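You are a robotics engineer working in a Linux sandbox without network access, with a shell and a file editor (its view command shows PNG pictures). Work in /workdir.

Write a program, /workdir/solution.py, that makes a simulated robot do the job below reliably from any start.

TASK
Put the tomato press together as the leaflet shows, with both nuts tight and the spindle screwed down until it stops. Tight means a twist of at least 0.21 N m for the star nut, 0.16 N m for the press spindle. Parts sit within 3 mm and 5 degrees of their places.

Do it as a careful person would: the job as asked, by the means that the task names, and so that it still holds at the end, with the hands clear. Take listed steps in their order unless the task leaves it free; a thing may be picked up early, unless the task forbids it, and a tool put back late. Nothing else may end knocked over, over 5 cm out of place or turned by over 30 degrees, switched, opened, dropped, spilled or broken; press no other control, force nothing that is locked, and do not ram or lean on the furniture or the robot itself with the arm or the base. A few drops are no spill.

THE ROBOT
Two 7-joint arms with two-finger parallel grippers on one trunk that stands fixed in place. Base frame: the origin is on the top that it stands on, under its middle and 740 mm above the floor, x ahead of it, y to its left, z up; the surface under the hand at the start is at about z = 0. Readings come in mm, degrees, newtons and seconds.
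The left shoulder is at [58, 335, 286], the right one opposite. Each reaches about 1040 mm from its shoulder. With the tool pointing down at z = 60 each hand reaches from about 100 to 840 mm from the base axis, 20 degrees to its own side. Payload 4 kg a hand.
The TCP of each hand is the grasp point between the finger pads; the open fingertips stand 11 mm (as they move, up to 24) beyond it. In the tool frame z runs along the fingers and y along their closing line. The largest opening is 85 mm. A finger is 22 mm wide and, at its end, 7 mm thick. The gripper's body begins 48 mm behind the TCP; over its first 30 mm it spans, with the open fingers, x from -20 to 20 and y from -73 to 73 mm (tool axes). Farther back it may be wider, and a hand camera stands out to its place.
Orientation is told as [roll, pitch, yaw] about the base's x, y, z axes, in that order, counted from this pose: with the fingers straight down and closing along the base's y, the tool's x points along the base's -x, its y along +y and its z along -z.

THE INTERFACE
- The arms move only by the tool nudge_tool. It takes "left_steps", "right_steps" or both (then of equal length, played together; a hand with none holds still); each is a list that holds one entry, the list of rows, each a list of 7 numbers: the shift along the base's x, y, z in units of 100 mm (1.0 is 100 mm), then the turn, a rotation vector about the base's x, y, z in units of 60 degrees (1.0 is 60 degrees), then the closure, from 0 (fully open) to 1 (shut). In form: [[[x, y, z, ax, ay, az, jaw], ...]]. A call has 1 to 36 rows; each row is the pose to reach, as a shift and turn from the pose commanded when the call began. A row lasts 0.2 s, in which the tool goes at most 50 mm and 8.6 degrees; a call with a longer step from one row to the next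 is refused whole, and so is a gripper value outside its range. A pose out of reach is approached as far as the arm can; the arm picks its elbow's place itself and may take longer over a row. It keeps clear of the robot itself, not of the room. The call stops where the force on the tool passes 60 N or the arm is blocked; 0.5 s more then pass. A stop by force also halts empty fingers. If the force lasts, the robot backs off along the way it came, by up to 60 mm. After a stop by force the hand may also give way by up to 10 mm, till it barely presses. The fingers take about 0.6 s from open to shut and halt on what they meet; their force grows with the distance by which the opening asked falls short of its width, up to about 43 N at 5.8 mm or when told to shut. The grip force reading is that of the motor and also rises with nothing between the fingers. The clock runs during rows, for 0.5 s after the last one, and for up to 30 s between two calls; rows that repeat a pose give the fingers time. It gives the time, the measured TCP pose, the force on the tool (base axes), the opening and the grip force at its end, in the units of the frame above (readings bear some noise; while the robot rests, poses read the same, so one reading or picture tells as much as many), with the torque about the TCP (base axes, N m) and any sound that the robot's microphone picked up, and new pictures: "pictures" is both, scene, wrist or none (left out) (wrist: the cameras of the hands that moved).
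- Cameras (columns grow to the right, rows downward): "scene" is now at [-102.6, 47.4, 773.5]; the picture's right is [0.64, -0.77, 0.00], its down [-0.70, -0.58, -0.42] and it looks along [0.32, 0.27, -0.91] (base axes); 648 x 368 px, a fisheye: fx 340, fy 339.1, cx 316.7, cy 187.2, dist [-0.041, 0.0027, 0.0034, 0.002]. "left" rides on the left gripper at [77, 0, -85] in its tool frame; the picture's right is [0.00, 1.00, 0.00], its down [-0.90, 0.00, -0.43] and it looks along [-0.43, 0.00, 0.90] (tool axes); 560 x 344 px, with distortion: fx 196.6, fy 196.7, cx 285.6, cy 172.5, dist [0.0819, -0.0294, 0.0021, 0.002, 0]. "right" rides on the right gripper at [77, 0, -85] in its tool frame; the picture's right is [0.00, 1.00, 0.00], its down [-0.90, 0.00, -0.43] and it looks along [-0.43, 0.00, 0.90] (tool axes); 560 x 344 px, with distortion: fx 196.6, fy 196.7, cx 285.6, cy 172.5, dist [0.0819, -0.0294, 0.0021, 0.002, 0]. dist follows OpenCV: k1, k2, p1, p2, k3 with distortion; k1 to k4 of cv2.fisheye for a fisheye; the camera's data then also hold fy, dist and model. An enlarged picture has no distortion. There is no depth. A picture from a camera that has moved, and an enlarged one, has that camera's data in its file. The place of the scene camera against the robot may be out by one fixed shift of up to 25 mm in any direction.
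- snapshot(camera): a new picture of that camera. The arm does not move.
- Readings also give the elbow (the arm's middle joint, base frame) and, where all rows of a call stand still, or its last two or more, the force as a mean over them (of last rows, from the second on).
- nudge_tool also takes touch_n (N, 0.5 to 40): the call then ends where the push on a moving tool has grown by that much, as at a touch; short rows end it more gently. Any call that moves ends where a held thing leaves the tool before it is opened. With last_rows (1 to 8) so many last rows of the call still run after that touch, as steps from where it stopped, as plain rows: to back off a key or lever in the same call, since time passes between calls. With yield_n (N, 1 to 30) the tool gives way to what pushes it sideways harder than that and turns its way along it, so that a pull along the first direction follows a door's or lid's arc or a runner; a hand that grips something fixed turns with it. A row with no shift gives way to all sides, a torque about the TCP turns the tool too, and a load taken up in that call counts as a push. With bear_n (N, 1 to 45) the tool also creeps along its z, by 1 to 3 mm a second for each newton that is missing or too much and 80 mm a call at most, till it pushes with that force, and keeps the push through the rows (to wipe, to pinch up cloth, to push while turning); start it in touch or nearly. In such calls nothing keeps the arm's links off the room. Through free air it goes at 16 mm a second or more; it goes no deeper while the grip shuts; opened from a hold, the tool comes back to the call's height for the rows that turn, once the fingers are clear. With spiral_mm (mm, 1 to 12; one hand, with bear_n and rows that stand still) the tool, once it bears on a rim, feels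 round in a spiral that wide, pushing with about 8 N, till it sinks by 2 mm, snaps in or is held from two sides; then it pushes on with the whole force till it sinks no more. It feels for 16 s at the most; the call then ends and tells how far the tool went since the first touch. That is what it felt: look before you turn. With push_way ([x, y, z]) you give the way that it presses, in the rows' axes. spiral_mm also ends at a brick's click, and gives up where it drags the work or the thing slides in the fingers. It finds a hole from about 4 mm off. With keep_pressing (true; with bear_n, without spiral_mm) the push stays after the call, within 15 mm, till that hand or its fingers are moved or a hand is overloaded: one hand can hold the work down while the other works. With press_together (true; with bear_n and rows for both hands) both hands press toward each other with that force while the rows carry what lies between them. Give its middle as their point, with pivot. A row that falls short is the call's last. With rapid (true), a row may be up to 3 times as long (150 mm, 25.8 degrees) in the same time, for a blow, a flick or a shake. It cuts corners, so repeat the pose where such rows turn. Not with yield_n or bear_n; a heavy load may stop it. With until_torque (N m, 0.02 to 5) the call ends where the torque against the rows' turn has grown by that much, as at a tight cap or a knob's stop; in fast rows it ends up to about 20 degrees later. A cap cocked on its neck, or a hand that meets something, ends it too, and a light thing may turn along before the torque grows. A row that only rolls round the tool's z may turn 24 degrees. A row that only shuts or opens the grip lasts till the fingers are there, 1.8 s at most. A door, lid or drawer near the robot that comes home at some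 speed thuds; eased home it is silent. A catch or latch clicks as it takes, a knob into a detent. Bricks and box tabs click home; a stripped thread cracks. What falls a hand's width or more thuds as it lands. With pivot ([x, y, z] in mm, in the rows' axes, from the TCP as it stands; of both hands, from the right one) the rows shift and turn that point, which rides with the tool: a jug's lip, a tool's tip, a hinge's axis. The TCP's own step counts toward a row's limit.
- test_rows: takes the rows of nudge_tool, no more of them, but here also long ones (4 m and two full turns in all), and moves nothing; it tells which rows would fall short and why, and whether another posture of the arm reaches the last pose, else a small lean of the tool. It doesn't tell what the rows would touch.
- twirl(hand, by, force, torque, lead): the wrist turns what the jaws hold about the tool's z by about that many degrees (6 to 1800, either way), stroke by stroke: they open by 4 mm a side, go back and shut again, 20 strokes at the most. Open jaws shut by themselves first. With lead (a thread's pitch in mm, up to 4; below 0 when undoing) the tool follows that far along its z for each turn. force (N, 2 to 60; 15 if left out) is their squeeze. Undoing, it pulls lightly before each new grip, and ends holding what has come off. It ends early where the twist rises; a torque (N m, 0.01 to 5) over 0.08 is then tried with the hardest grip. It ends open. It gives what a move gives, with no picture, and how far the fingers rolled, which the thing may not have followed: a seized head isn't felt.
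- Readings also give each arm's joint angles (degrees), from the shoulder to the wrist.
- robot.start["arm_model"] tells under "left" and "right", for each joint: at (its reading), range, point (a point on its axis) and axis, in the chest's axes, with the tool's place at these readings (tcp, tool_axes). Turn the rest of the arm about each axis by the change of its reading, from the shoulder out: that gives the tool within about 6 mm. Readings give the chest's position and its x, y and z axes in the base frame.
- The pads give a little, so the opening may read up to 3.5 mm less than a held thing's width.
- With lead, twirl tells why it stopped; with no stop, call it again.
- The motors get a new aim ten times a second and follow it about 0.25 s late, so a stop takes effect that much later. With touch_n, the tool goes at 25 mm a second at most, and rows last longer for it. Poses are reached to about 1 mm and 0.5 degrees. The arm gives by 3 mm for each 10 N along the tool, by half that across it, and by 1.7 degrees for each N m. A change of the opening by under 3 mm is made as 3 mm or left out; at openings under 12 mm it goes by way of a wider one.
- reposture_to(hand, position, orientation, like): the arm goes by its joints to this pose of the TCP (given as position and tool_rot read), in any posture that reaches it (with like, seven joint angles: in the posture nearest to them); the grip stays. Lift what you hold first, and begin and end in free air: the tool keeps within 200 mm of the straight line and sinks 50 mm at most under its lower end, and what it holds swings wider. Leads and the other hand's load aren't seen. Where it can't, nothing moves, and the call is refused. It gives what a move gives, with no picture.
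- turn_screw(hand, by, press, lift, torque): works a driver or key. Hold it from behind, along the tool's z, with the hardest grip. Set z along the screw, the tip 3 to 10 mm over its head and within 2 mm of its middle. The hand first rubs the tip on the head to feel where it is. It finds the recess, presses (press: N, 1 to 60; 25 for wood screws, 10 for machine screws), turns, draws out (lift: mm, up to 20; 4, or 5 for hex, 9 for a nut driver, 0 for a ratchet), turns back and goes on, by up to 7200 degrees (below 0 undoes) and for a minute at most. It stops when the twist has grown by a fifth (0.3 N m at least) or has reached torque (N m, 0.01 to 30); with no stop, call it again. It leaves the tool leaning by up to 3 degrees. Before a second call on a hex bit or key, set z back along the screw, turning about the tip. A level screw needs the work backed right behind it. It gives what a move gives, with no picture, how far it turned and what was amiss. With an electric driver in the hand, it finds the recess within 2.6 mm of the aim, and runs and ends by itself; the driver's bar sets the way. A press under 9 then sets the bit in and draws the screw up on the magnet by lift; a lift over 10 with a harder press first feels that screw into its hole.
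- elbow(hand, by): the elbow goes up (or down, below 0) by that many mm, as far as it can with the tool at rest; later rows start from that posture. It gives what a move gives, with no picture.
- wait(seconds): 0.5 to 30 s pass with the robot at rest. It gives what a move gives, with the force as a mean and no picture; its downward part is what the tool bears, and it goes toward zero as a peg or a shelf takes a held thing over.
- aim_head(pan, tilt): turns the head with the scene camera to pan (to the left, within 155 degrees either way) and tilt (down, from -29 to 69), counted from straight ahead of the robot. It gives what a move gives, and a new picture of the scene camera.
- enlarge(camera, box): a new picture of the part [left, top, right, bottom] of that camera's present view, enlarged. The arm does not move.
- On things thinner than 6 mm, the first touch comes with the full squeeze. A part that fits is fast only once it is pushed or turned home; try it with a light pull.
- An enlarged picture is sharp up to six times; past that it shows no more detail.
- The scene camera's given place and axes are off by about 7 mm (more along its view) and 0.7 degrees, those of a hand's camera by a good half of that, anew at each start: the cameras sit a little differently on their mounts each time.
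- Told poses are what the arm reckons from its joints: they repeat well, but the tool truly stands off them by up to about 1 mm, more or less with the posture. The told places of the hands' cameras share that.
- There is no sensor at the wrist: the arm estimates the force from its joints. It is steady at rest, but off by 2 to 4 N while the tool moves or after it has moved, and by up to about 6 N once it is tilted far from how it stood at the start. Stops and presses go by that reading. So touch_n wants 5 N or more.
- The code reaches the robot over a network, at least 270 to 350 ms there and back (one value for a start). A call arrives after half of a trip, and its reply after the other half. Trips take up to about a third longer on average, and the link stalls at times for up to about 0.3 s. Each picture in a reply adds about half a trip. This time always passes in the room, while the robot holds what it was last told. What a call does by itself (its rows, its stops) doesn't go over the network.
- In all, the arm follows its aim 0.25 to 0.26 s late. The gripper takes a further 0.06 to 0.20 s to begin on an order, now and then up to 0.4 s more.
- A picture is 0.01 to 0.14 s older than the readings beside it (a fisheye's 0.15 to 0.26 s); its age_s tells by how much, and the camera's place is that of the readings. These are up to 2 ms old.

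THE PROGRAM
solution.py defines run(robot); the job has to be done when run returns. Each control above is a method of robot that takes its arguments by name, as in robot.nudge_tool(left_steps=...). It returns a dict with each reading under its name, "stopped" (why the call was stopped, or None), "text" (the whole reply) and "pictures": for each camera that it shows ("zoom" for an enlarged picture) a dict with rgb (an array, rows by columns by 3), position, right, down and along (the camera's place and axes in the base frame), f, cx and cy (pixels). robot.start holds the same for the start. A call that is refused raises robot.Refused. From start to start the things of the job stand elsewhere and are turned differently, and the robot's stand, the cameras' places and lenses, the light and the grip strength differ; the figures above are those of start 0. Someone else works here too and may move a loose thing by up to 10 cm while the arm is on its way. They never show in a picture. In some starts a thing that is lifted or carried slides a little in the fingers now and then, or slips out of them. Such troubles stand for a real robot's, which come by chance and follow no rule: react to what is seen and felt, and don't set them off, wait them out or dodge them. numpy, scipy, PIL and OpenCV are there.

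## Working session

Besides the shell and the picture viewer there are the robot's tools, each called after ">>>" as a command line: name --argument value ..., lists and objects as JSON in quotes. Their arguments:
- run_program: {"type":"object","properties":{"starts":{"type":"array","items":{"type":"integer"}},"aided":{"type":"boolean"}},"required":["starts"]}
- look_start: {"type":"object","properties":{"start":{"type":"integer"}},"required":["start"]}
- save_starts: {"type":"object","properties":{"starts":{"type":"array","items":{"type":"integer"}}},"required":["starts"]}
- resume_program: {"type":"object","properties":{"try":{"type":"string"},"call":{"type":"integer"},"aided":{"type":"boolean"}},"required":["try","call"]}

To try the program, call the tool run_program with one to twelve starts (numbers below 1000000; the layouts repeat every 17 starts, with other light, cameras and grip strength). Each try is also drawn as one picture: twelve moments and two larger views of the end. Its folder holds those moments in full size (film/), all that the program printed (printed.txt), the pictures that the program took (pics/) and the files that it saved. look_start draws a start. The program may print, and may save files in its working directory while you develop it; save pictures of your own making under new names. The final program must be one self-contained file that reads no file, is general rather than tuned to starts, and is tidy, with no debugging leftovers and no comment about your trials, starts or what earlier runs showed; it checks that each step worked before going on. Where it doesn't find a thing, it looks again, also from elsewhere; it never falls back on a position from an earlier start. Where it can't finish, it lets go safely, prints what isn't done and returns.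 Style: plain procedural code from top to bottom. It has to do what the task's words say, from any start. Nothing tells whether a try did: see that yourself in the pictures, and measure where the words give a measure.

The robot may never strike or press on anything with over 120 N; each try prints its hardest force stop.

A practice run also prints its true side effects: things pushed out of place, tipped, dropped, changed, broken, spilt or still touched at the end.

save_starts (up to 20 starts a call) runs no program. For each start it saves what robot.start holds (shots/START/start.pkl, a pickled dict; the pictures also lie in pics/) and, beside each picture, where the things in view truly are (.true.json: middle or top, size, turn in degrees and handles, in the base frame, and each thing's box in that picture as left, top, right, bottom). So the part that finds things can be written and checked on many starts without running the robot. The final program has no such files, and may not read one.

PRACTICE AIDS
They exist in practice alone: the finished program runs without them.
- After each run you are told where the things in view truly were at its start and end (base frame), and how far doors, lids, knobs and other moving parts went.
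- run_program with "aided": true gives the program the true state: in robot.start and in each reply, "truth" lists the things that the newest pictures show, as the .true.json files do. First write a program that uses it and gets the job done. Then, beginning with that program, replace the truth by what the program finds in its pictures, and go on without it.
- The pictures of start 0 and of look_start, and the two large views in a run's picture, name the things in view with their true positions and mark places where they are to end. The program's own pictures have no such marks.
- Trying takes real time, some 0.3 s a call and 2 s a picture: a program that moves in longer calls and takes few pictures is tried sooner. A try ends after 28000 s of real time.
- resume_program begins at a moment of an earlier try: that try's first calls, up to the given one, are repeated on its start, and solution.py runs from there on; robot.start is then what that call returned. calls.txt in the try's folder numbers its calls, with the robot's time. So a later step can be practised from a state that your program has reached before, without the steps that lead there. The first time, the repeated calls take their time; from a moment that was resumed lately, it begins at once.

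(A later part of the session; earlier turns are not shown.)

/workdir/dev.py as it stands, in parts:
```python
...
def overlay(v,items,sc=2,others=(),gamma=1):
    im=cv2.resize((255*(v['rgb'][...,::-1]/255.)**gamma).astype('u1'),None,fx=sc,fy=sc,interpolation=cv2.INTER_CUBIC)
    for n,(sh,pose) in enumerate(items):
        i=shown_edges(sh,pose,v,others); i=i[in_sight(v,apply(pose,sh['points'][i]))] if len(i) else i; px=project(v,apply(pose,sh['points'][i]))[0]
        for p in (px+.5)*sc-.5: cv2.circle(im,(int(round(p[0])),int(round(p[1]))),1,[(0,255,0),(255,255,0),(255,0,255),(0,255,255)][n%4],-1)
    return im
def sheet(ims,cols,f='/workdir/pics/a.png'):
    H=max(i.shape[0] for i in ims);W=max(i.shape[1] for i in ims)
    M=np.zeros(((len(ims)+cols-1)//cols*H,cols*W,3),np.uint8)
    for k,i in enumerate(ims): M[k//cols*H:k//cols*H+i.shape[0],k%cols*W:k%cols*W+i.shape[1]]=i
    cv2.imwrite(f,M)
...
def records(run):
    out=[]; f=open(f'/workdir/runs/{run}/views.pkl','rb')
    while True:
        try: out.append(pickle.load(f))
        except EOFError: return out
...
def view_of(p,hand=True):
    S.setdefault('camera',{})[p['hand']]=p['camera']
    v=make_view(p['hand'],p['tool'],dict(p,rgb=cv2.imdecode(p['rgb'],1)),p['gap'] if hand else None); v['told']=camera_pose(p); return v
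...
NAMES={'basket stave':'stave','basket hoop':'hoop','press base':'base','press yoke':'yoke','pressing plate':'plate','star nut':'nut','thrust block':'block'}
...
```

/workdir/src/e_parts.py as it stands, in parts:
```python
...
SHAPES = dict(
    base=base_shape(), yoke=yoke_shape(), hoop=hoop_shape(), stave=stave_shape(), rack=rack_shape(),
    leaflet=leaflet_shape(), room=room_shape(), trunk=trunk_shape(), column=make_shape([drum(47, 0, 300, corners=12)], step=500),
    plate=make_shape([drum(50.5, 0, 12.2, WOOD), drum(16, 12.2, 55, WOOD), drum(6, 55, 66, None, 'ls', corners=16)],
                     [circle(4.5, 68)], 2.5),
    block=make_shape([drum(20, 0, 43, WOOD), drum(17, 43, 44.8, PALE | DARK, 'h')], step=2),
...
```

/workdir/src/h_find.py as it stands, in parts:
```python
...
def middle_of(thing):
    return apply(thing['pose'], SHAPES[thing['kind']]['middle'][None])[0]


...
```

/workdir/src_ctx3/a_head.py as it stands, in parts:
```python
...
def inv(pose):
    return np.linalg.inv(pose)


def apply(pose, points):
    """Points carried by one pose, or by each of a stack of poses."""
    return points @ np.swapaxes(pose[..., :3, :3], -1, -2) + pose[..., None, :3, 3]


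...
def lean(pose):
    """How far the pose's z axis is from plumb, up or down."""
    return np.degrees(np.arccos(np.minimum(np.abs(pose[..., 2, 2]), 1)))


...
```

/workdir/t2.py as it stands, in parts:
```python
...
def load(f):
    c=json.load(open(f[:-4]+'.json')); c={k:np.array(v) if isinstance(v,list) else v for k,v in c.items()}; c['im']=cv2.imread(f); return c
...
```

View /workdir/pics/a.png

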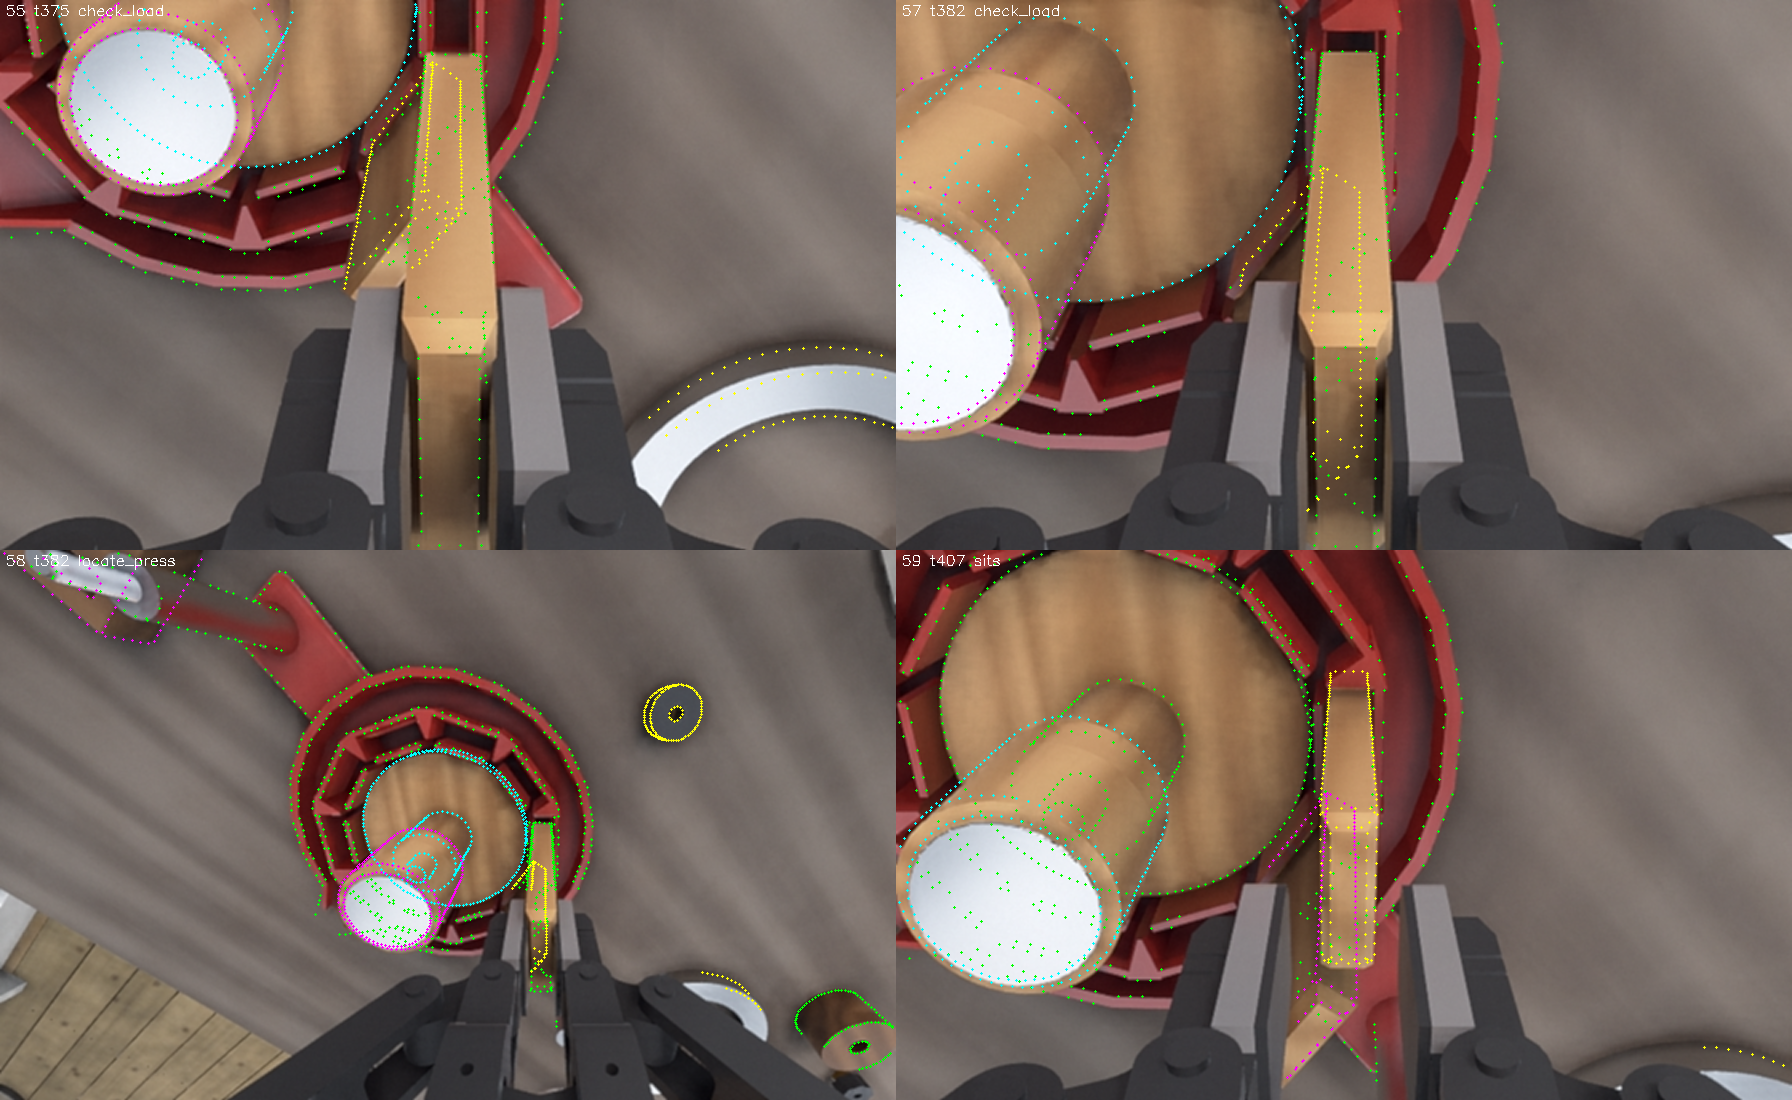

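```bash
cd /workdir; cat > t41.py <<'E'
from dev import *
R=records('013_start17'); ims=[]
for i in (55,57):
    p=R[i]; v=view_of(p); th=[t for t in p['things'] if t.get('hand')][0]
    im=overlay(v,[(SHAPES['stave'],th['pose'])],1.6)
    m=cv2.resize(v['open'],im.shape[1::-1],interpolation=0)
    im[m==0,0]=255
    ims.append(im); print(th['grip'],p['gap'],p['camera'])
sheet(ims,2)
E
python3 t41.py
```

```text
[[ 1.    0.    0.    0.  ]
 [-0.   -1.   -0.   -0.  ]
 [-0.   -0.   -1.   52.75]
 [ 0.    0.    0.    1.  ]] 10.1 [[  0.    -0.9   -0.43  74.03]
 [  1.     0.     0.     0.75]
 [ -0.    -0.43   0.9  -90.67]
 [  0.     0.     0.     1.  ]]
[[ 1.    0.   -0.    1.44]
 [ 0.   -1.   -0.    0.08]
 [-0.    0.   -1.   49.36]
 [ 0.    0.    0.    1.  ]] 10.1 [[  0.    -0.9   -0.43  74.03]
 [  1.     0.     0.     0.75]
 [ -0.    -0.43   0.9  -90.67]
 [  0.     0.     0.     1.  ]]
```

View /workdir/pics/a.png

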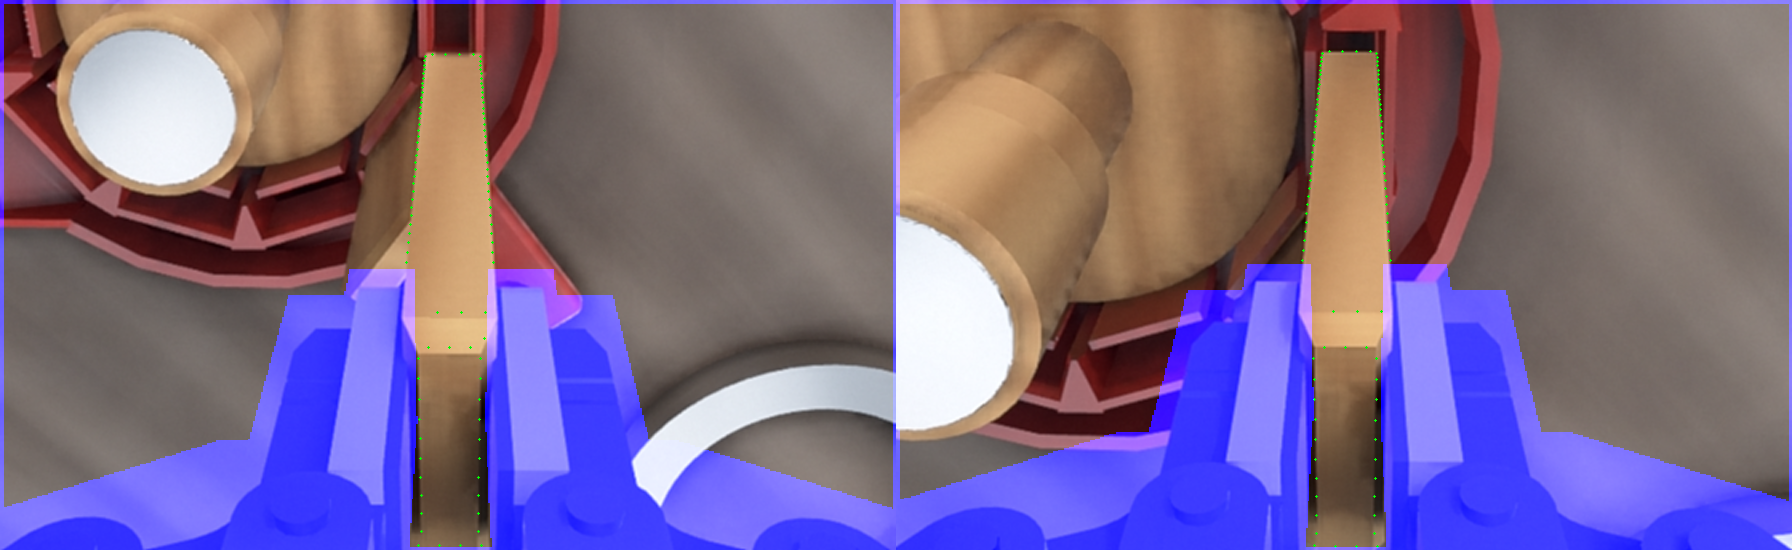

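```bash
cd /workdir; cat > t42.py <<'E'
from dev import *
# collect check_load records with true in-hand centre
out=[]
for d in sorted(glob.glob('runs/013_start*')):
    R=records(d[5:])
    for i,p in enumerate(R):
        if p['tag']!='check_load': continue
        th=[t for t in p['things'] if t.get('hand')][0]
        c=[t for t in p['truth'] if NAMES.get(t['name'])==th['kind']]
        t=min(c,key=lambda t:np.linalg.norm(np.array(t['centre'])-middle_of(th))) if c else None
        out.append(dict({k:v for k,v in p.items() if k not in('things','truth')},run=d[5:],i=i,thing=th,true=t,prev=R[i-1]['tag'],others=[t for t in p['things'] if not t.get('hand')]))
pickle.dump(out,open('loads.pkl','wb'))
print(len(out),out[5]['true'])
E
python3 t42.py; cat > t43.py <<'E'
from dev import *
L=pickle.load(open('loads.pkl','rb'))
last=None
for p in L:
    th=p['thing']
    if th['kind']!='stave' or th['width']>15 or not p['true']: continue
    key=(p['run'],th['origin'][0,3])
    if key!=last: nominal=th['grip']; print(); print(p['run'][9:],'%.0f'%p['t'],'l%.0f'%lean(nominal),end=': ')
    last=key
    c=apply(inv(p['tool']),np.array([p['true']['centre']]))[0]-nominal[:3,3]
    tl=p['true']['tilt']
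    print('(%.1f %.1f %.1f t%d)'%(*c,min(tl,180-tl)),end=' ')
E
python3 t43.py | cut -c1-170
```

```text
962 {'name': 'thrust block', 'centre': [219.0, 643.0, 118.0], 'size': [40.0, 40.0, 45.0], 'yaw': -173.0, 'tilt': 1, 'foot_top_z': [95.0, 140.0]}

17 179 l15: (-0.1 0.4 0.8 t1) (-0.2 0.3 -0.4 t0) 
17 265 l0: (-0.5 -0.2 -0.8 t0) (-0.3 -0.1 0.1 t0) (0.8 1.5 -1.9 t1) (0.6 -0.2 -4.6 t2) (0.4 0.5 -6.8 t2) (-0.2 0.0 -7.5 t2) 
17 375 l0: (-0.7 0.3 0.0 t1) (-1.3 0.3 0.1 t0) 
17 450 l15: (-0.3 -0.8 -0.5 t1) (-0.7 -0.8 -0.2 t0) 
17 594 l0: (-0.0 -0.8 0.3 t0) (-0.7 -0.5 0.0 t0) 
17 673 l0: (0.4 0.4 1.0 t0) (0.7 0.1 0.4 t0) (1.6 1.1 -1.3 t2) 
17 812 l0: (-0.4 0.1 0.1 t1) (-0.0 0.9 -0.6 t0) 
17 921 l0: (0.3 0.2 -0.8 t1) (0.5 0.4 -0.9 t0) 
17 1036 l0: (0.1 0.1 -0.7 t0) (0.0 -0.5 -0.9 t0) 
17 1113 l0: (-0.1 -0.9 -0.3 t1) (-0.2 -0.9 -0.3 t0) 
17 1262 l0: (1.4 -1.2 -1.0 t0) (0.9 -1.2 -0.8 t0) 
18 174 l15: (0.2 0.5 -0.1 t0) (-0.1 0.1 -0.5 t0) 
18 206 l0: (0.3 0.6 -1.2 t0) (0.8 0.0 -0.6 t0) 
18 286 l0: (0.6 -0.3 -0.1 t1) (0.3 -0.0 -0.4 t0) 
18 363 l0: (0.5 -0.6 -0.2 t0) (0.7 0.2 -0.4 t2) (2.7 0.3 -4.0 t1) 
18 488 l0: (-0.4 -0.2 -0.5 t0) (-0.3 0.2 0.1 t0) 
18 617 l0: (0.7 -0.0 -0.1 t0) (1.1 -0.3 -0.8 t0) 
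18 722 l0: (0.4 -0.4 -0.0 t0) (0.1 0.4 0.3 t0) 
18 826 l15: (0.7 0.1 0.5 t0) (0.7 0.1 0.7 t0) 
18 909 l0: (0.6 0.4 0.0 t0) (-0.2 0.3 0.0 t1) 
18 989 l0: (0.9 0.3 -0.0 t0) (0.3 0.3 -0.3 t0) 
20 161 l15: (-0.0 0.0 -0.1 t0) (1.0 0.0 -0.6 t0) 
20 240 l0: (1.1 -0.3 -0.4 t1) (0.8 0.2 -0.8 t0) (0.1 -0.3 -0.8 t0) (-0.1 -0.5 -0.9 t1) (-0.4 -0.4 -1.9 t0) (-0.8 -0.2 -2.4 t0) 
20 343 l0: (-0.7 0.7 -0.0 t1) (0.4 -0.1 0.1 t1) (0.1 0.2 0.5 t1) (0.4 -0.1 -0.8 t1) 
20 502 l0: (0.8 0.0 -0.0 t0) (1.2 0.2 -0.8 t0) 
20 587 l0: (1.0 0.1 2.5 t0) (1.3 0.1 2.2 t0) (1.2 0.1 2.0 t1) 
20 711 l0: (-0.9 0.5 0.2 t0) (-0.6 0.1 0.0 t1) (-0.2 0.2 0.7 t1) 
20 819 l0: (0.2 0.9 -0.3 t1) (0.1 0.1 -0.9 t2) 
20 910 l0: (0.8 0.0 0.1 t0) (0.8 0.3 0.2 t1) 
20 989 l15: (0.5 -0.2 -0.7 t0) (0.9 -0.2 -0.4 t0) 
20 1194 l0: (-0.2 0.0 3.5 t0) (0.7 -0.5 3.3 t0) 
21 192 l15: (0.0 -0.0 0.7 t0) (-0.0 0.3 0.2 t1) (0.0 -0.1 -0.1 t1) 
21 292 l15: (0.4 0.9 -0.5 t0) (0.3 0.6 -1.1 t0) 
21 417 l15: (0.2 -0.3 -0.1 t0) (0.3 0.1 0.4 t1) (-0.7 0.4 -0.1 t2) 
21 502 l0: (-0.6 -0.1 0.1 t0) (-0.7 0.3 -0.2 t0) (0.1 -0.1 -0.2 t1) (-1.0 0.3 -0.6 t1) (-0.0 0.8 -1.7 t1) (-0.7 -0.3 -2.1 t0) 
21 608 l0: (0.3 -0.7 -0.3 t0) (0.7 -0.4 -0.5 t1) (1.8 -0.1 -0.8 t1) (1.8 -0.3 -1.6 t1) (2.4 1.0 -2.3 t1) (2.7 0.0 -2.1 t0) 
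21 714 l0: (-0.3 -0.7 0.4 t0) (0.4 -0.2 0.6 t1) (0.1 -0.3 -0.2 t1) (0.4 0.5 -0.3 t1) (0.8 0.4 -0.7 t1) (0.2 0.3 -1.3 t0) 
21 831 l0: (0.3 0.5 0.3 t0) (-0.3 -0.5 0.6 t1) (0.7 0.9 -0.6 t0) (0.6 0.0 -0.7 t1) 
21 943 l15: (0.0 -0.0 0.8 t0) (0.4 0.1 0.0 t0) 
21 1031 l15: (0.4 0.0 -0.0 t1) (0.7 -0.2 0.0 t0) 
21 1107 l15: (1.3 -0.4 3.7 t0) (1.3 0.5 3.6 t0) 
21 1478 l15: (0.8 -0.4 0.2 t1) (0.3 -0.2 0.3 t2) (0.9 0.3 0.9 t1) (1.9 0.5 -1.2 t2) 
21 1657 l15: (0.1 -0.3 0.0 t0) (-0.2 0.5 0.3 t0) 
22 179 l15: (0.7 0.5 -0.1 t0) (0.5 0.8 -0.7 t2) (-3.2 -0.1 -0.3 t7) (-6.7 -0.1 -3.8 t13) (-11.5 -0.3 -11.9 t21) (-10.5 0.0 -12.4 t23) 
22 277 l15: (1.4 1.2 -0.2 t0) (1.3 0.7 -0.3 t2) (-1.5 0.8 -1.7 t5) (-6.4 0.6 -10.5 t13) (-9.4 0.2 -13.4 t20) (-9.8 0.5 -12.9 t21) 
22 380 l15: (0.6 1.0 -0.0 t1) (-0.2 0.4 -0.3 t1) 
22 462 l15: (0.4 -0.0 -1.1 t1) (0.7 -0.0 -0.5 t2) (1.3 0.0 -1.7 t0) 
22 605 l15: (-0.5 0.6 -0.6 t0) (0.5 0.4 -0.7 t0) 
22 706 l0: (0.9 -0.2 0.1 t0) (1.2 -0.6 -0.4 t1) (-0.3 -0.5 -1.4 t1) (-0.8 -0.2 -2.2 t2) (0.3 0.1 -3.5 t1) (-0.3 -0.3 -3.7 t1) 
22 807 l0: (0.6 -0.4 -0.6 t0) (0.3 -0.4 -0.9 t1) 
22 880 l0: (1.0 -0.1 0.3 t0) (0.8 -0.1 0.7 t0) (0.3 0.1 -1.0 t2) (-0.4 -0.4 -2.2 t1) 
22 1016 l0: (0.8 0.7 -0.2 t0) (0.8 0.5 -0.8 t0) (2.0 0.9 -1.5 t2) 
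22 1114 l15: (1.0 0.7 0.7 t1) (-0.2 0.8 0.2 t2) 
22 1224 l15: (0.6 0.7 0.1 t1) (0.1 0.5 -0.1 t0) 
22 1288 l0: (-0.6 -0.8 -0.7 t0) (0.3 0.0 -1.1 t0) (-0.3 -0.0 -3.4 t2) 
22 1528 l0: (0.5 0.0 -0.1 t1) (1.0 -0.2 -0.2 t0) 
23 269 l15: (-0.3 0.6 0.8 t0) (0.1 0.1 -0.1 t2) (-3.5 -0.7 -3.7 t7) (-6.1 0.5 -9.2 t11) 
23 386 l15: (-0.9 -0.2 1.0 t0) (-1.2 0.2 1.5 t2) (-3.3 0.6 -2.2 t5) (-2.4 0.4 -4.3 t1) 
23 515 l15: (-0.9 -0.2 0.7 t0) (-0.9 0.3 0.5 t0) 
23 610 l15: (-0.2 -0.2 -0.9 t0) (-1.1 -0.4 -0.3 t1) 
23 717 l15: (-0.3 -0.0 -0.0 t1) (0.1 0.3 0.0 t0) (-3.6 -0.5 -2.8 t2) (-5.9 0.6 -6.5 t7) 
23 841 l15: (-0.1 0.0 0.7 t0) (-0.4 -0.1 -0.5 t1) 
23 922 l0: (-0.3 -0.6 -0.2 t0) (-0.4 0.5 0.2 t0) 
23 1036 l0: (0.0 -0.1 -0.4 t0) (-0.1 -0.3 0.3 t0) 
23 1116 l15: (-0.9 -0.2 0.5 t0) (-0.4 0.6 0.6 t1) 
23 1193 l0: (1.3 -0.0 0.9 t0) (0.5 -0.2 1.0 t1) 
24 200 l15: (0.6 -0.8 -0.5 t0) (1.4 -0.7 -0.3 t0) 
24 283 l15: (0.6 -0.3 -0.3 t1) (1.1 -0.1 0.4 t0) 
24 389 l15: (0.2 0.6 0.2 t0) (0.4 1.0 0.2 t0) 
24 471 l0: (0.1 -0.6 -0.0 t0) (-0.4 -0.4 0.4 t0) 
24 552 l0: (-0.9 0.7 0.2 t1) (-0.0 0.6 -0.0 t0) 
24 607 l0: (0.7 -1.0 -0.5 t1) (1.0 -0.7 0.0 t0) 
24 722 l0: (-0.1 -1.0 -0.2 t1) (-0.5 0.9 -0.9 t0) 
24 906 l0: (0.1 0.7 2.6 t0) (0.6 -0.1 2.4 t2) (1.5 0.7 1.3 t1) 
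24 1099 l0: (0.4 0.6 0.4 t0) (1.0 1.0 -0.3 t2) (2.3 0.7 -0.8 t1) (2.1 0.6 -1.1 t5) (-0.2 0.7 -2.7 t1) (-0.3 1.1 -2.8 t0) 
24 1200 l0: (0.1 -0.1 -0.1 t0) (-0.5 1.1 -0.8 t0) 
24 1364 l0: (1.0 -0.9 -0.1 t1) (0.8 -2.1 0.3 t0) 
26 154 l15: (2.3 0.3 -0.7 t0) (2.3 0.5 -0.3 t1) (2.1 1.1 -0.2 t0) (2.9 0.9 -1.0 t2) (2.5 0.5 -2.3 t2) (2.6 0.5 -2.7 t2) 
26 255 l15: (2.0 0.3 3.2 t0) (1.1 0.4 3.7 t1) (-0.8 1.4 2.5 t5) (-6.2 0.2 2.0 t11) (-10.2 -0.2 0.4 t5) (-10.1 0.0 0.7 t0) 
26 359 l15: (1.3 0.1 -1.3 t1) (1.4 0.5 -1.6 t2) (-0.0 0.5 -1.1 t4) (-3.7 0.8 -4.2 t14) 
26 479 l15: (0.5 -0.2 0.2 t0) (1.6 0.3 0.8 t0) (0.2 0.3 -0.1 t2) (0.1 -0.1 -0.3 t1) 
26 620 l0: (0.8 0.3 -0.8 t0) (0.4 -0.7 0.2 t1) (0.6 0.0 -0.9 t1) (-0.5 0.3 -1.7 t1) (-1.4 0.0 -2.5 t0) (-1.4 0.4 -2.3 t1) 
26 724 l0: (0.7 0.7 -0.3 t0) (1.1 0.4 -0.1 t1) (0.8 0.9 -0.0 t1) (-0.1 -0.1 -0.7 t2) (-0.4 -0.8 -1.7 t1) (-0.7 0.0 -1.8 t0) 
26 830 l0: (0.0 -0.2 -0.3 t1) (-0.3 0.8 -0.7 t0) (-0.6 0.9 -1.2 t0) (-1.3 0.5 -1.9 t2) (-2.2 0.5 -2.9 t0) (-1.9 -0.3 -2.7 t1) 
26 935 l0: (0.1 0.6 -0.5 t1) (-0.1 0.2 -0.3 t1) (-1.1 1.0 -1.1 t1) (-0.7 -0.3 -2.6 t1) 
26 1066 l15: (1.7 -0.3 -0.2 t1) (2.2 0.2 2.7 t0) (-1.4 -0.0 2.5 t6) (-2.9 -0.1 2.4 t7) (-3.5 -0.5 0.9 t1) (-4.6 -0.3 1.5 t1) 
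26 1167 l15: (0.9 0.4 1.0 t0) (1.2 -0.5 0.6 t0) (2.3 0.6 -0.3 t1) (1.6 0.2 -1.0 t1) (0.6 -0.3 -1.1 t2) (0.1 -0.6 -0.8 t1) 
26 1267 l15: (0.6 -0.3 -1.7 t0) (1.0 -0.7 -1.2 t2) (1.4 0.1 -2.4 t1) (1.8 0.2 -2.8 t2) (1.1 -0.9 -3.4 t2) (0.6 0.0 -3.5 t0) 
26 1357 l15: (0.6 0.3 0.1 t0) (1.1 -0.3 -0.2 t0) (1.4 0.5 -0.7 t1) 
26 1443 l0: (1.1 -0.4 4.2 t1) (0.3 -0.6 4.1 t1) (0.9 0.9 3.5 t1) 
26 1566 l15: (0.6 -0.5 -0.0 t0) (0.6 0.3 -0.6 t0) 
26 1625 l0: (1.0 -0.1 -0.4 t0) (1.1 0.3 -0.3 t1) (1.4 -0.6 -1.3 t1) (0.1 -0.1 -0.9 t2) 
26 1766 l0: (0.6 -0.3 -0.6 t1) (0.3 -0.1 -0.8 t1) (0.3 -0.6 -0.2 t1) (-1.7 0.4 -1.8 t3) 
26 1899 l15: (-0.7 0.9 0.1 t1) (-0.9 0.5 0.1 t1) 
28 180 l15: (-1.1 -0.4 1.0 t1) (0.3 -1.0 2.4 t1) (1.6 -1.3 1.5 t1) (-0.5 -0.9 1.3 t3) (-0.6 -1.8 -0.5 t1) (-0.1 -1.1 -0.1 t0) 
28 282 l15: (-1.3 -0.9 0.1 t1) (-1.4 -0.9 -0.7 t0) (-0.8 -0.1 -1.8 t1) (-0.8 0.2 -2.4 t2) (-1.9 -0.7 -3.1 t1) (-1.1 0.1 -3.5 t1) 
28 384 l15: (-1.5 -0.5 0.1 t0) (-1.0 0.0 -0.2 t0) (-0.1 -1.3 -0.6 t2) 
28 487 l15: (-0.0 -1.0 -0.1 t0) (0.0 -0.3 3.7 t0) 
28 611 l0: (-1.1 0.8 0.0 t0) (-1.3 -0.5 -0.1 t0) 
28 702 l15: (0.5 0.4 0.1 t0) (0.2 0.0 0.3 t0) 
28 788 l0: (-1.3 -0.7 0.3 t0) (-1.0 -0.8 2.1 t0) 
28 913 l0: (-1.3 -1.2 -0.2 t0) (-1.1 -0.7 0.2 t0) 
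28 1011 l15: (-0.1 -0.4 0.3 t1) (0.2 -0.9 -0.1 t1) (0.3 -1.4 -1.0 t1) 
28 1279 l0: (-1.7 0.5 0.8 t1) (-1.7 0.6 -0.4 t1) 
29 198 l15: (0.0 -0.5 -0.4 t0) (-0.1 0.3 -0.7 t0) 
29 287 l15: (-0.1 -0.1 1.1 t0) (-0.5 0.0 1.0 t0) 
29 368 l0: (0.3 -0.7 -0.0 t1) (-0.6 0.0 -0.7 t0) 
29 452 l0: (-1.0 0.3 0.5 t0) (-0.9 -0.7 0.3 t0) 
29 547 l0: (0.2 0.0 -0.2 t0) (-0.7 -0.0 0.6 t1) 
29 663 l0: (-0.7 -0.5 -0.2 t1) (-0.2 -0.3 -0.4 t0) 
29 748 l0: (0.1 -1.0 0.7 t0) (0.1 0.2 0.8 t2) (-5.5 -0.4 -3.6 t12) (-3.5 -0.3 -8.2 t10) 
29 893 l0: (-0.1 -0.1 0.3 t0) (0.3 -0.0 -0.4 t0) 
29 1039 l0: (0.3 0.1 -0.1 t1) (0.8 -0.2 -0.4 t0) 
29 1130 l15: (-0.5 -0.4 0.1 t0) (-0.6 -0.7 0.5 t2) (-0.1 0.7 -2.9 t2) 
30 175 l15: (0.7 -0.1 -0.3 t0) (0.4 0.4 -0.5 t0) 
30 241 l0: (0.4 -0.4 -0.8 t1) (0.5 -0.2 -1.2 t0) 
30 317 l15: (0.1 0.1 0.7 t0) (-0.3 -0.1 1.1 t0) 
30 400 l15: (-0.2 -0.0 -0.7 t0) (0.1 -0.4 -0.1 t0) 
30 475 l15: (-0.1 0.4 0.0 t1) (-0.3 0.0 -0.2 t1) (0.3 -0.7 -0.4 t1) (-1.1 -0.8 -1.1 t2) (-0.9 -0.1 -2.0 t1) (-0.7 -0.1 -2.0 t0) 
30 579 l15: (0.7 -0.3 0.3 t0) (0.6 0.0 -0.5 t0) (1.1 -0.0 -0.8 t0) (2.3 0.8 -1.9 t1) 
30 703 l15: (1.0 -0.5 1.0 t0) (0.5 -0.0 0.0 t0) 
30 779 l15: (0.7 -0.2 2.9 t1) (0.7 0.5 2.6 t0) 
30 895 l0: (0.8 -0.6 0.7 t0) (0.4 -0.4 -0.0 t0) 
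30 975 l0: (-0.4 0.1 0.9 t0) (-1.1 -0.4 -0.1 t0) 
30 1037 l15: (0.4 -0.1 0.7 t0) (0.2 0.6 0.5 t2) (2.0 0.5 -0.2 t2) (1.5 -0.4 2.8 t2) (0.4 -0.7 1.9 t2) (0.4 -0.4 1.0 t0) 
30 1136 l15: (0.7 -0.5 -0.3 t0) (-0.2 -0.2 -0.5 t0) 
32 212 l15: (-1.2 -0.1 0.2 t0) (-0.4 -0.3 -0.2 t0) 
32 272 l15: (-0.6 -0.2 0.6 t0) (-1.1 0.4 0.7 t0) 
32 339 l15: (0.6 -0.8 -0.5 t0) (0.3 -0.2 -0.6 t0) (1.6 -0.0 -0.1 t0) (0.2 0.2 -1.2 t0) 
32 491 l0: (-0.1 0.1 -0.0 t0) (-0.3 0.4 0.2 t0) (-0.2 1.0 -0.4 t1) 
32 596 l0: (-0.5 0.1 0.6 t0) (0.4 0.0 0.2 t0) 
32 680 l15: (0.2 0.2 -0.1 t0) (-0.3 0.3 0.5 t0) 
32 741 l0: (0.7 -0.1 -0.1 t1) (-0.6 -0.7 -0.6 t0) (-2.6 0.0 -1.5 t2) 
32 824 l0: (-0.6 0.2 -0.2 t0) (-0.9 -0.2 -0.5 t0) 
32 911 l0: (-0.4 0.4 -0.5 t0) (-0.5 0.0 -0.4 t0) 
```

```bash
cd /workdir; for s in 32 30; do echo == $s; sed -n '/STEP nut 1/,$p' runs/013_start$s/log.txt | grep -v " fit \| pic \| new " | sed 's/right_joint.*left joints/ lj/; s/chest position.*65.2\]//' | cut -c1-250; done
```

```text
== 32
1154 STEP nut 1 cpu 61
1154   by joints 3 [ -32.   42. -102.  129.   39.   70.  106.] [ 60.  26.  -0. 104.   0.  50.  30.]
1168  pick nut left [273.  -39.7  11. ] aim None lean 0.0 open 40 TRUE-est [-39.  237.7 102. ] yaw 71.0 tilt 0 z [102.0, 124.0]
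1172   feel  [0.1 0.1 0.2] [0.8 0.4 0.9]
1173   gap 28.1 [0.1 0.8 0.5] [-0.1  0.2  0.5]
1175   lifted 28.1 [-0.2 -0.2 -1.3] [0.09, -0.13, -0.19]
1178   load nut [ 1.3 -0.  -1.6] [0. 0. 0.] support 0.65 TRUE-est [-193.3 -189.3  -65.7] yaw 71.0 tilt 0 z [102.0, 124.0]
1178   base [-0.6  1.1  0.1] [ 0.  -0.  -0.4] -0.3 support 0.86 TRUE-est [-0.3 -1.3  0.3] yaw -135.0 tilt 0 z [0.0, 112.0]
1183   feel  [-0.4  0.2 -0.1] [1.9 0.9 0.6]
1183   load nut [ 0.1 -0.1 -0.3] [ 0.  0. -0.] support 0.68 TRUE-est [-191.9 -190.5  -16.9] yaw 71.0 tilt 0 z [102.0, 124.0]
1183   base [-0.2 -0.3 -0.1] [-0.   0.  -0.2] -0.4 support 0.89 TRUE-est [-0.1 -1.   0.3] yaw -135.0 tilt 0 z [0.0, 112.0]
1187   feel stopped in row 3  [1.1 0.  7.1] [0.3 0.  0.3]
1187   seat height 1.1
1251   twirl .0, 705.1] | chest position: [0.1, 0.2, 285.8] | chest axes: [[1.0, 0.0, 0.0], [0.0, 1.0, 0.0], [0.0, 0.0, 1.0]] | head pan, tilt: [45.1, 50.6] | fingers rolled: 920.0 | strokes: 6 [425.4 388.  137.4] [-55.8  43.9 -73.2 114.2  49.3  60.8
1310   twirl .0, 705.1] | chest position: [0.1, 0.2, 285.8] | chest axes: [[1.0, 0.0, 0.0], [0.0, 1.0, 0.0], [0.0, 0.0, 1.0]] | head pan, tilt: [45.1, 50.6] | fingers rolled: 720.0 | strokes: 5 [424.6 388.4 135.5] [-55.4  43.9 -72.7 114.5  49.7  60.6
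1364   STOPPED twirl the twist at the wrist rose to the torque asked for
1364   twirl 0, 0.0, 0.0], [0.0, 1.0, 0.0], [0.0, 0.0, 1.0]] | head pan, tilt: [45.1, 50.6] | fingers rolled: 502.0 | strokes: 5 | stopped: the twist at the wrist rose to the torque asked for [424.4 387.8 132.9] [-46.9  33.1 -53.1 114.2  33.8  50.  1
1366   sits [ 0.6 -1.2  0.5] [-0.1 -0.2 -0. ] support 0.93 TRUE-est [-192.2 -189.7    2.2] yaw 71.0 tilt 0 z [102.0, 124.0]
1366 STEP spindle 0 cpu 62
1366   by joints 3 [-50.  29. -57. 111.  29.  56. 127.] [ 68.  21.   5. 118.  12.  58.  29.]
1379    gone spindle [242.7 157.8  17.9] shown 1.00 own 0.20 bare 0.75
1379    gone holder [219.3  66.6  17.5] shown 0.85 own 0.09 bare 0.09
1385    gone spindle [219.   70.3  41. ] shown 1.00 own 0.88 bare 0.00
1390  pick spindle left [217.9  65.   41. ] aim None lean 0.0 open 64 
1393   feel  [-0.1  0.5 -0.6] [1.1 0.8 0.2]
1395   gap 53.5 [ 1.   0.6 -0.8] [-0.2 -0.1  0.1]
1397   lifted 53.5 [-0.1  2.  -3.1] [-0.36, -0.24, -0.2]
1397   by joints 2 [ 82.  17.  34. 131. -16.  36. -82.] [  7.  -0.  -1. 120.  -0.  61. -97.]
1406   load spindle [ 3.5  0.3 -4.7] [-0.2  0.1  0. ] support 0.45 
1406   base [-0.4  0.6  0.4] [-0.   0.   0.3] -0.0 support 0.80 TRUE-est [ 0.4 -1.5 -0. ] yaw -135.0 tilt 0 z [0.0, 112.0]
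1410   feel  [ 0.3 -0.2 -0.2] [1.  2.  0.2]
1410   load spindle [ 1.  -0.  -1.9] [-0.1 -0.1 -0. ] support 0.49 
1410   base [-0.4  0.2 -0.4] [0. 0. 0.] -0.4 support 0.80 TRUE-est [ 0.7 -1.8  0.3] yaw -135.0 tilt 0 z [0.0, 112.0]
1414   feel stopped in row 4  [ 1.7  1.1 17.6] [ 1.6  2.8 -0.3]
1414   seat height -0.4
1478   twirl .1, 705.1] | chest position: [0.1, 0.2, 285.8] | chest axes: [[1.0, 0.0, 0.0], [0.0, 1.0, 0.0], [0.0, 0.0, 1.0]] | head pan, tilt: [45.1, 50.6] | fingers rolled: 970.0 | strokes: 6 [330.2 293.7 206. ] [  5.4   2.7  -2.1 124.7   0.2  52. 
1530   STOPPED twirl the twist at the wrist rose to the torque asked for
1530   twirl 0, 0.0, 0.0], [0.0, 1.0, 0.0], [0.0, 0.0, 1.0]] | head pan, tilt: [45.1, 50.6] | fingers rolled: 450.0 | strokes: 5 | stopped: the twist at the wrist rose to the torque asked for [330.6 293.5 198.6] [  6.9   3.7  -0.7 125.2   0.2  50.8  
1533   sits [-0.9  1.7  6.3] [0.4 0.5 0. ] support 0.67 
== 30
1497 STEP nut 1 cpu 53
1497   by joints 4 [-161.   20.  -65.  124.   25.   50.   58.] [ 11.   9.  -0. 131.   1.  43.  18.]
1514  pick nut left [304.5 290.6  11. ] aim None lean 3.0 open 40 TRUE-est [-0.5 -0.6  0. ] yaw -99.0 tilt 0 z [0.0, 22.0]
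1517   feel  [-0.5 -0.4  0.3] [-0.4  1.4 -0.5]
1519   gap 28.0 [ 1.1  1.6 -1. ] [-0.1 -0.3  0.4]
1520   lifted 28.0 [ 0.9  1.7 -0.4] [-0.31, 0.07, 0.01]
1524   load nut [ 0.3 -0.  -1. ] [ 0.  0. -0.] support 0.64 TRUE-est [-0.1 -0.7 -0.9] yaw -29.0 tilt 1 z [165.0, 187.0]
1524   base [-0.3  0.4  0.4] [0.  0.  0.1] -0.2 support 0.75 TRUE-est [ 0.3 -1.4  0.2] yaw 175.0 tilt 0 z [0.0, 112.0]
1528   feel  [ 0.2 -0.1  0.7] [-1.   1.6  0. ]
1528   load nut [ 0.8  0.  -0.4] [ 0.  0. -0.] support 0.68 TRUE-est [-1.4 -1.  -1.8] yaw -29.0 tilt 0 z [118.0, 140.0]
1528   base [-0.3 -0.6 -0.3] [ 0.   0.  -0.2] -0.5 support 0.73 TRUE-est [ 0.5 -0.8  0.4] yaw 175.0 tilt 0 z [0.0, 112.0]
1532   feel stopped in row 3  [1.3 0.6 6.5] [1.7 1.8 0. ]
1532   seat height 0.5
1601   twirl .1, 704.1] | chest position: [0.0, 0.1, 285.8] | chest axes: [[1.0, 0.0, 0.0], [0.0, 1.0, 0.0], [0.0, 0.0, 1.0]] | head pan, tilt: [61.7, 58.1] | fingers rolled: 950.0 | strokes: 6 [235.5 584.3 140.2] [-106.1   61.   -96.9  121.7   59.4 
1661   twirl .1, 704.1] | chest position: [0.0, 0.1, 285.8] | chest axes: [[1.0, 0.0, 0.0], [0.0, 1.0, 0.0], [0.0, 0.0, 1.0]] | head pan, tilt: [61.7, 58.1] | fingers rolled: 720.0 | strokes: 5 [233.8 583.7 139.5] [-106.4   59.9  -96.3  122.3   59.4 
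1716   STOPPED twirl the twist at the wrist rose to the torque asked for
1716   twirl 0, 0.0, 0.0], [0.0, 1.0, 0.0], [0.0, 0.0, 1.0]] | head pan, tilt: [61.7, 58.1] | fingers rolled: 515.0 | strokes: 5 | stopped: the twist at the wrist rose to the torque asked for [234.6 584.6 139.3] [-105.4   39.2  -75.4  121.8   45.3   
1718   sits [-1.3  0.2 -0.3] [ 0.1  0.1 -0. ] support 0.86 TRUE-est [ 0.8 -0.7  0.3] yaw -42.0 tilt 0 z [100.0, 122.0]
1718 STEP spindle 0 cpu 54
1730  pick spindle left [427.7 343.9  17.9] aim 1 lean 28.9 open 64 
1733   feel  [0.3 0.7 0.3] [ 0.1 -0.2  0.5]
1735   gap 53.9 [-0.8  1.   0.2] [0.4 0.5 0.7]
1736   lifted 53.9 [ 1.2  1.3 -0.8] [0.02, 0.2, -0.04]
1739   load spindle [-3.5  0.1  5.1] [-0.2  0.1  0.2] support 0.74 
1742   load spindle [ 0.1 -0.  -0. ] [-0.   0.8  0. ] support 0.76 
1744   feel  [-0.1 -0.  -0.4] [-0.4  2.5 -0.2]
1752  pick spindle left [358.1 465.1  17.9] aim None lean 71.6 open 64 
1755   feel  [0.  0.3 0.8] [ 1.1 -0.2  1.4]
1758   gap 54.2 [ 1.  -0.5  1.5] [ 0.  -0.   0.7]
1759   lifted 54.2 [ 1.3  0.8 -0.8] [0.25, -0.34, 0.3]
1759   by joints 3 [  19.   67.   10.   88.   29.   89. -144.] [-83.  -1.  -1. 120.  -0.  61. -93.]
1771   load spindle [ 1.4  0.1 -2.5] [-0.   4.8  0. ] support 0.49 
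1771   base [ 0.8 -0.1  0.4] [-0.   0.  -0.3] -0.1 support 0.83 TRUE-est [-0.3 -0.7  0.1] yaw 175.0 tilt 0 z [0.0, 112.0]
1774   feel  [ 0.7 -0.1  0.1] [-1.8  2.  -0.1]
1774   load spindle [-0.2  0.   0.2] [-0.  -0.3  0. ] support 0.45 
1774   base [-0.3 -0.3 -0.1] [-0.  0. -0.] -0.2 support 0.82 TRUE-est [-0.1 -0.3  0.2] yaw 175.0 tilt 0 z [0.0, 112.0]
1777   feel stopped in row 3  [-0.5  0.3 24.2] [ 0.1  1.4 -2. ]
1777   seat height 6.2
1785   STOPPED nudge_tool stopped in row 3 (left hand): it sank and bears again, or is held from two sides; the commanded pose is now the measured one
1785   spiral l went since the first touch: [-0.8, -3.9, -5.8] | chest position: [0.0, 0.1, 285.8] | chest axes: [[1.0, 0.0, 0.0], [0.0, 1.0, 0.0], [0.0, 0.0, 1.0]] | head pan, tilt: [61.7, 58.1] | stopped in row 3 (left hand): it sank and bears agai
1852   twirl .1, 704.1] | chest position: [0.0, 0.1, 285.8] | chest axes: [[1.0, 0.0, 0.0], [0.0, 1.0, 0.0], [0.0, 0.0, 1.0]] | head pan, tilt: [61.7, 58.1] | fingers rolled: 960.0 | strokes: 6 [ 99.5 596.6 219.5] [-50.4   0.5  36.6 124.1  -4.9  55.7
1922   STOPPED twirl the twist at the wrist rose to the torque asked for
1922   twirl 0, 0.0, 0.0], [0.0, 1.0, 0.0], [0.0, 0.0, 1.0]] | head pan, tilt: [61.7, 58.1] | fingers rolled: 682.0 | strokes: 6 | stopped: the twist at the wrist rose to the torque asked for [ 99.5 595.4 212.4] [-47.5   1.   39.6 125.3  -5.2  54.1  
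1925   sits [-0.2 -0.5  2.3] [-0.4  0.3 -0. ] support 0.60 
```

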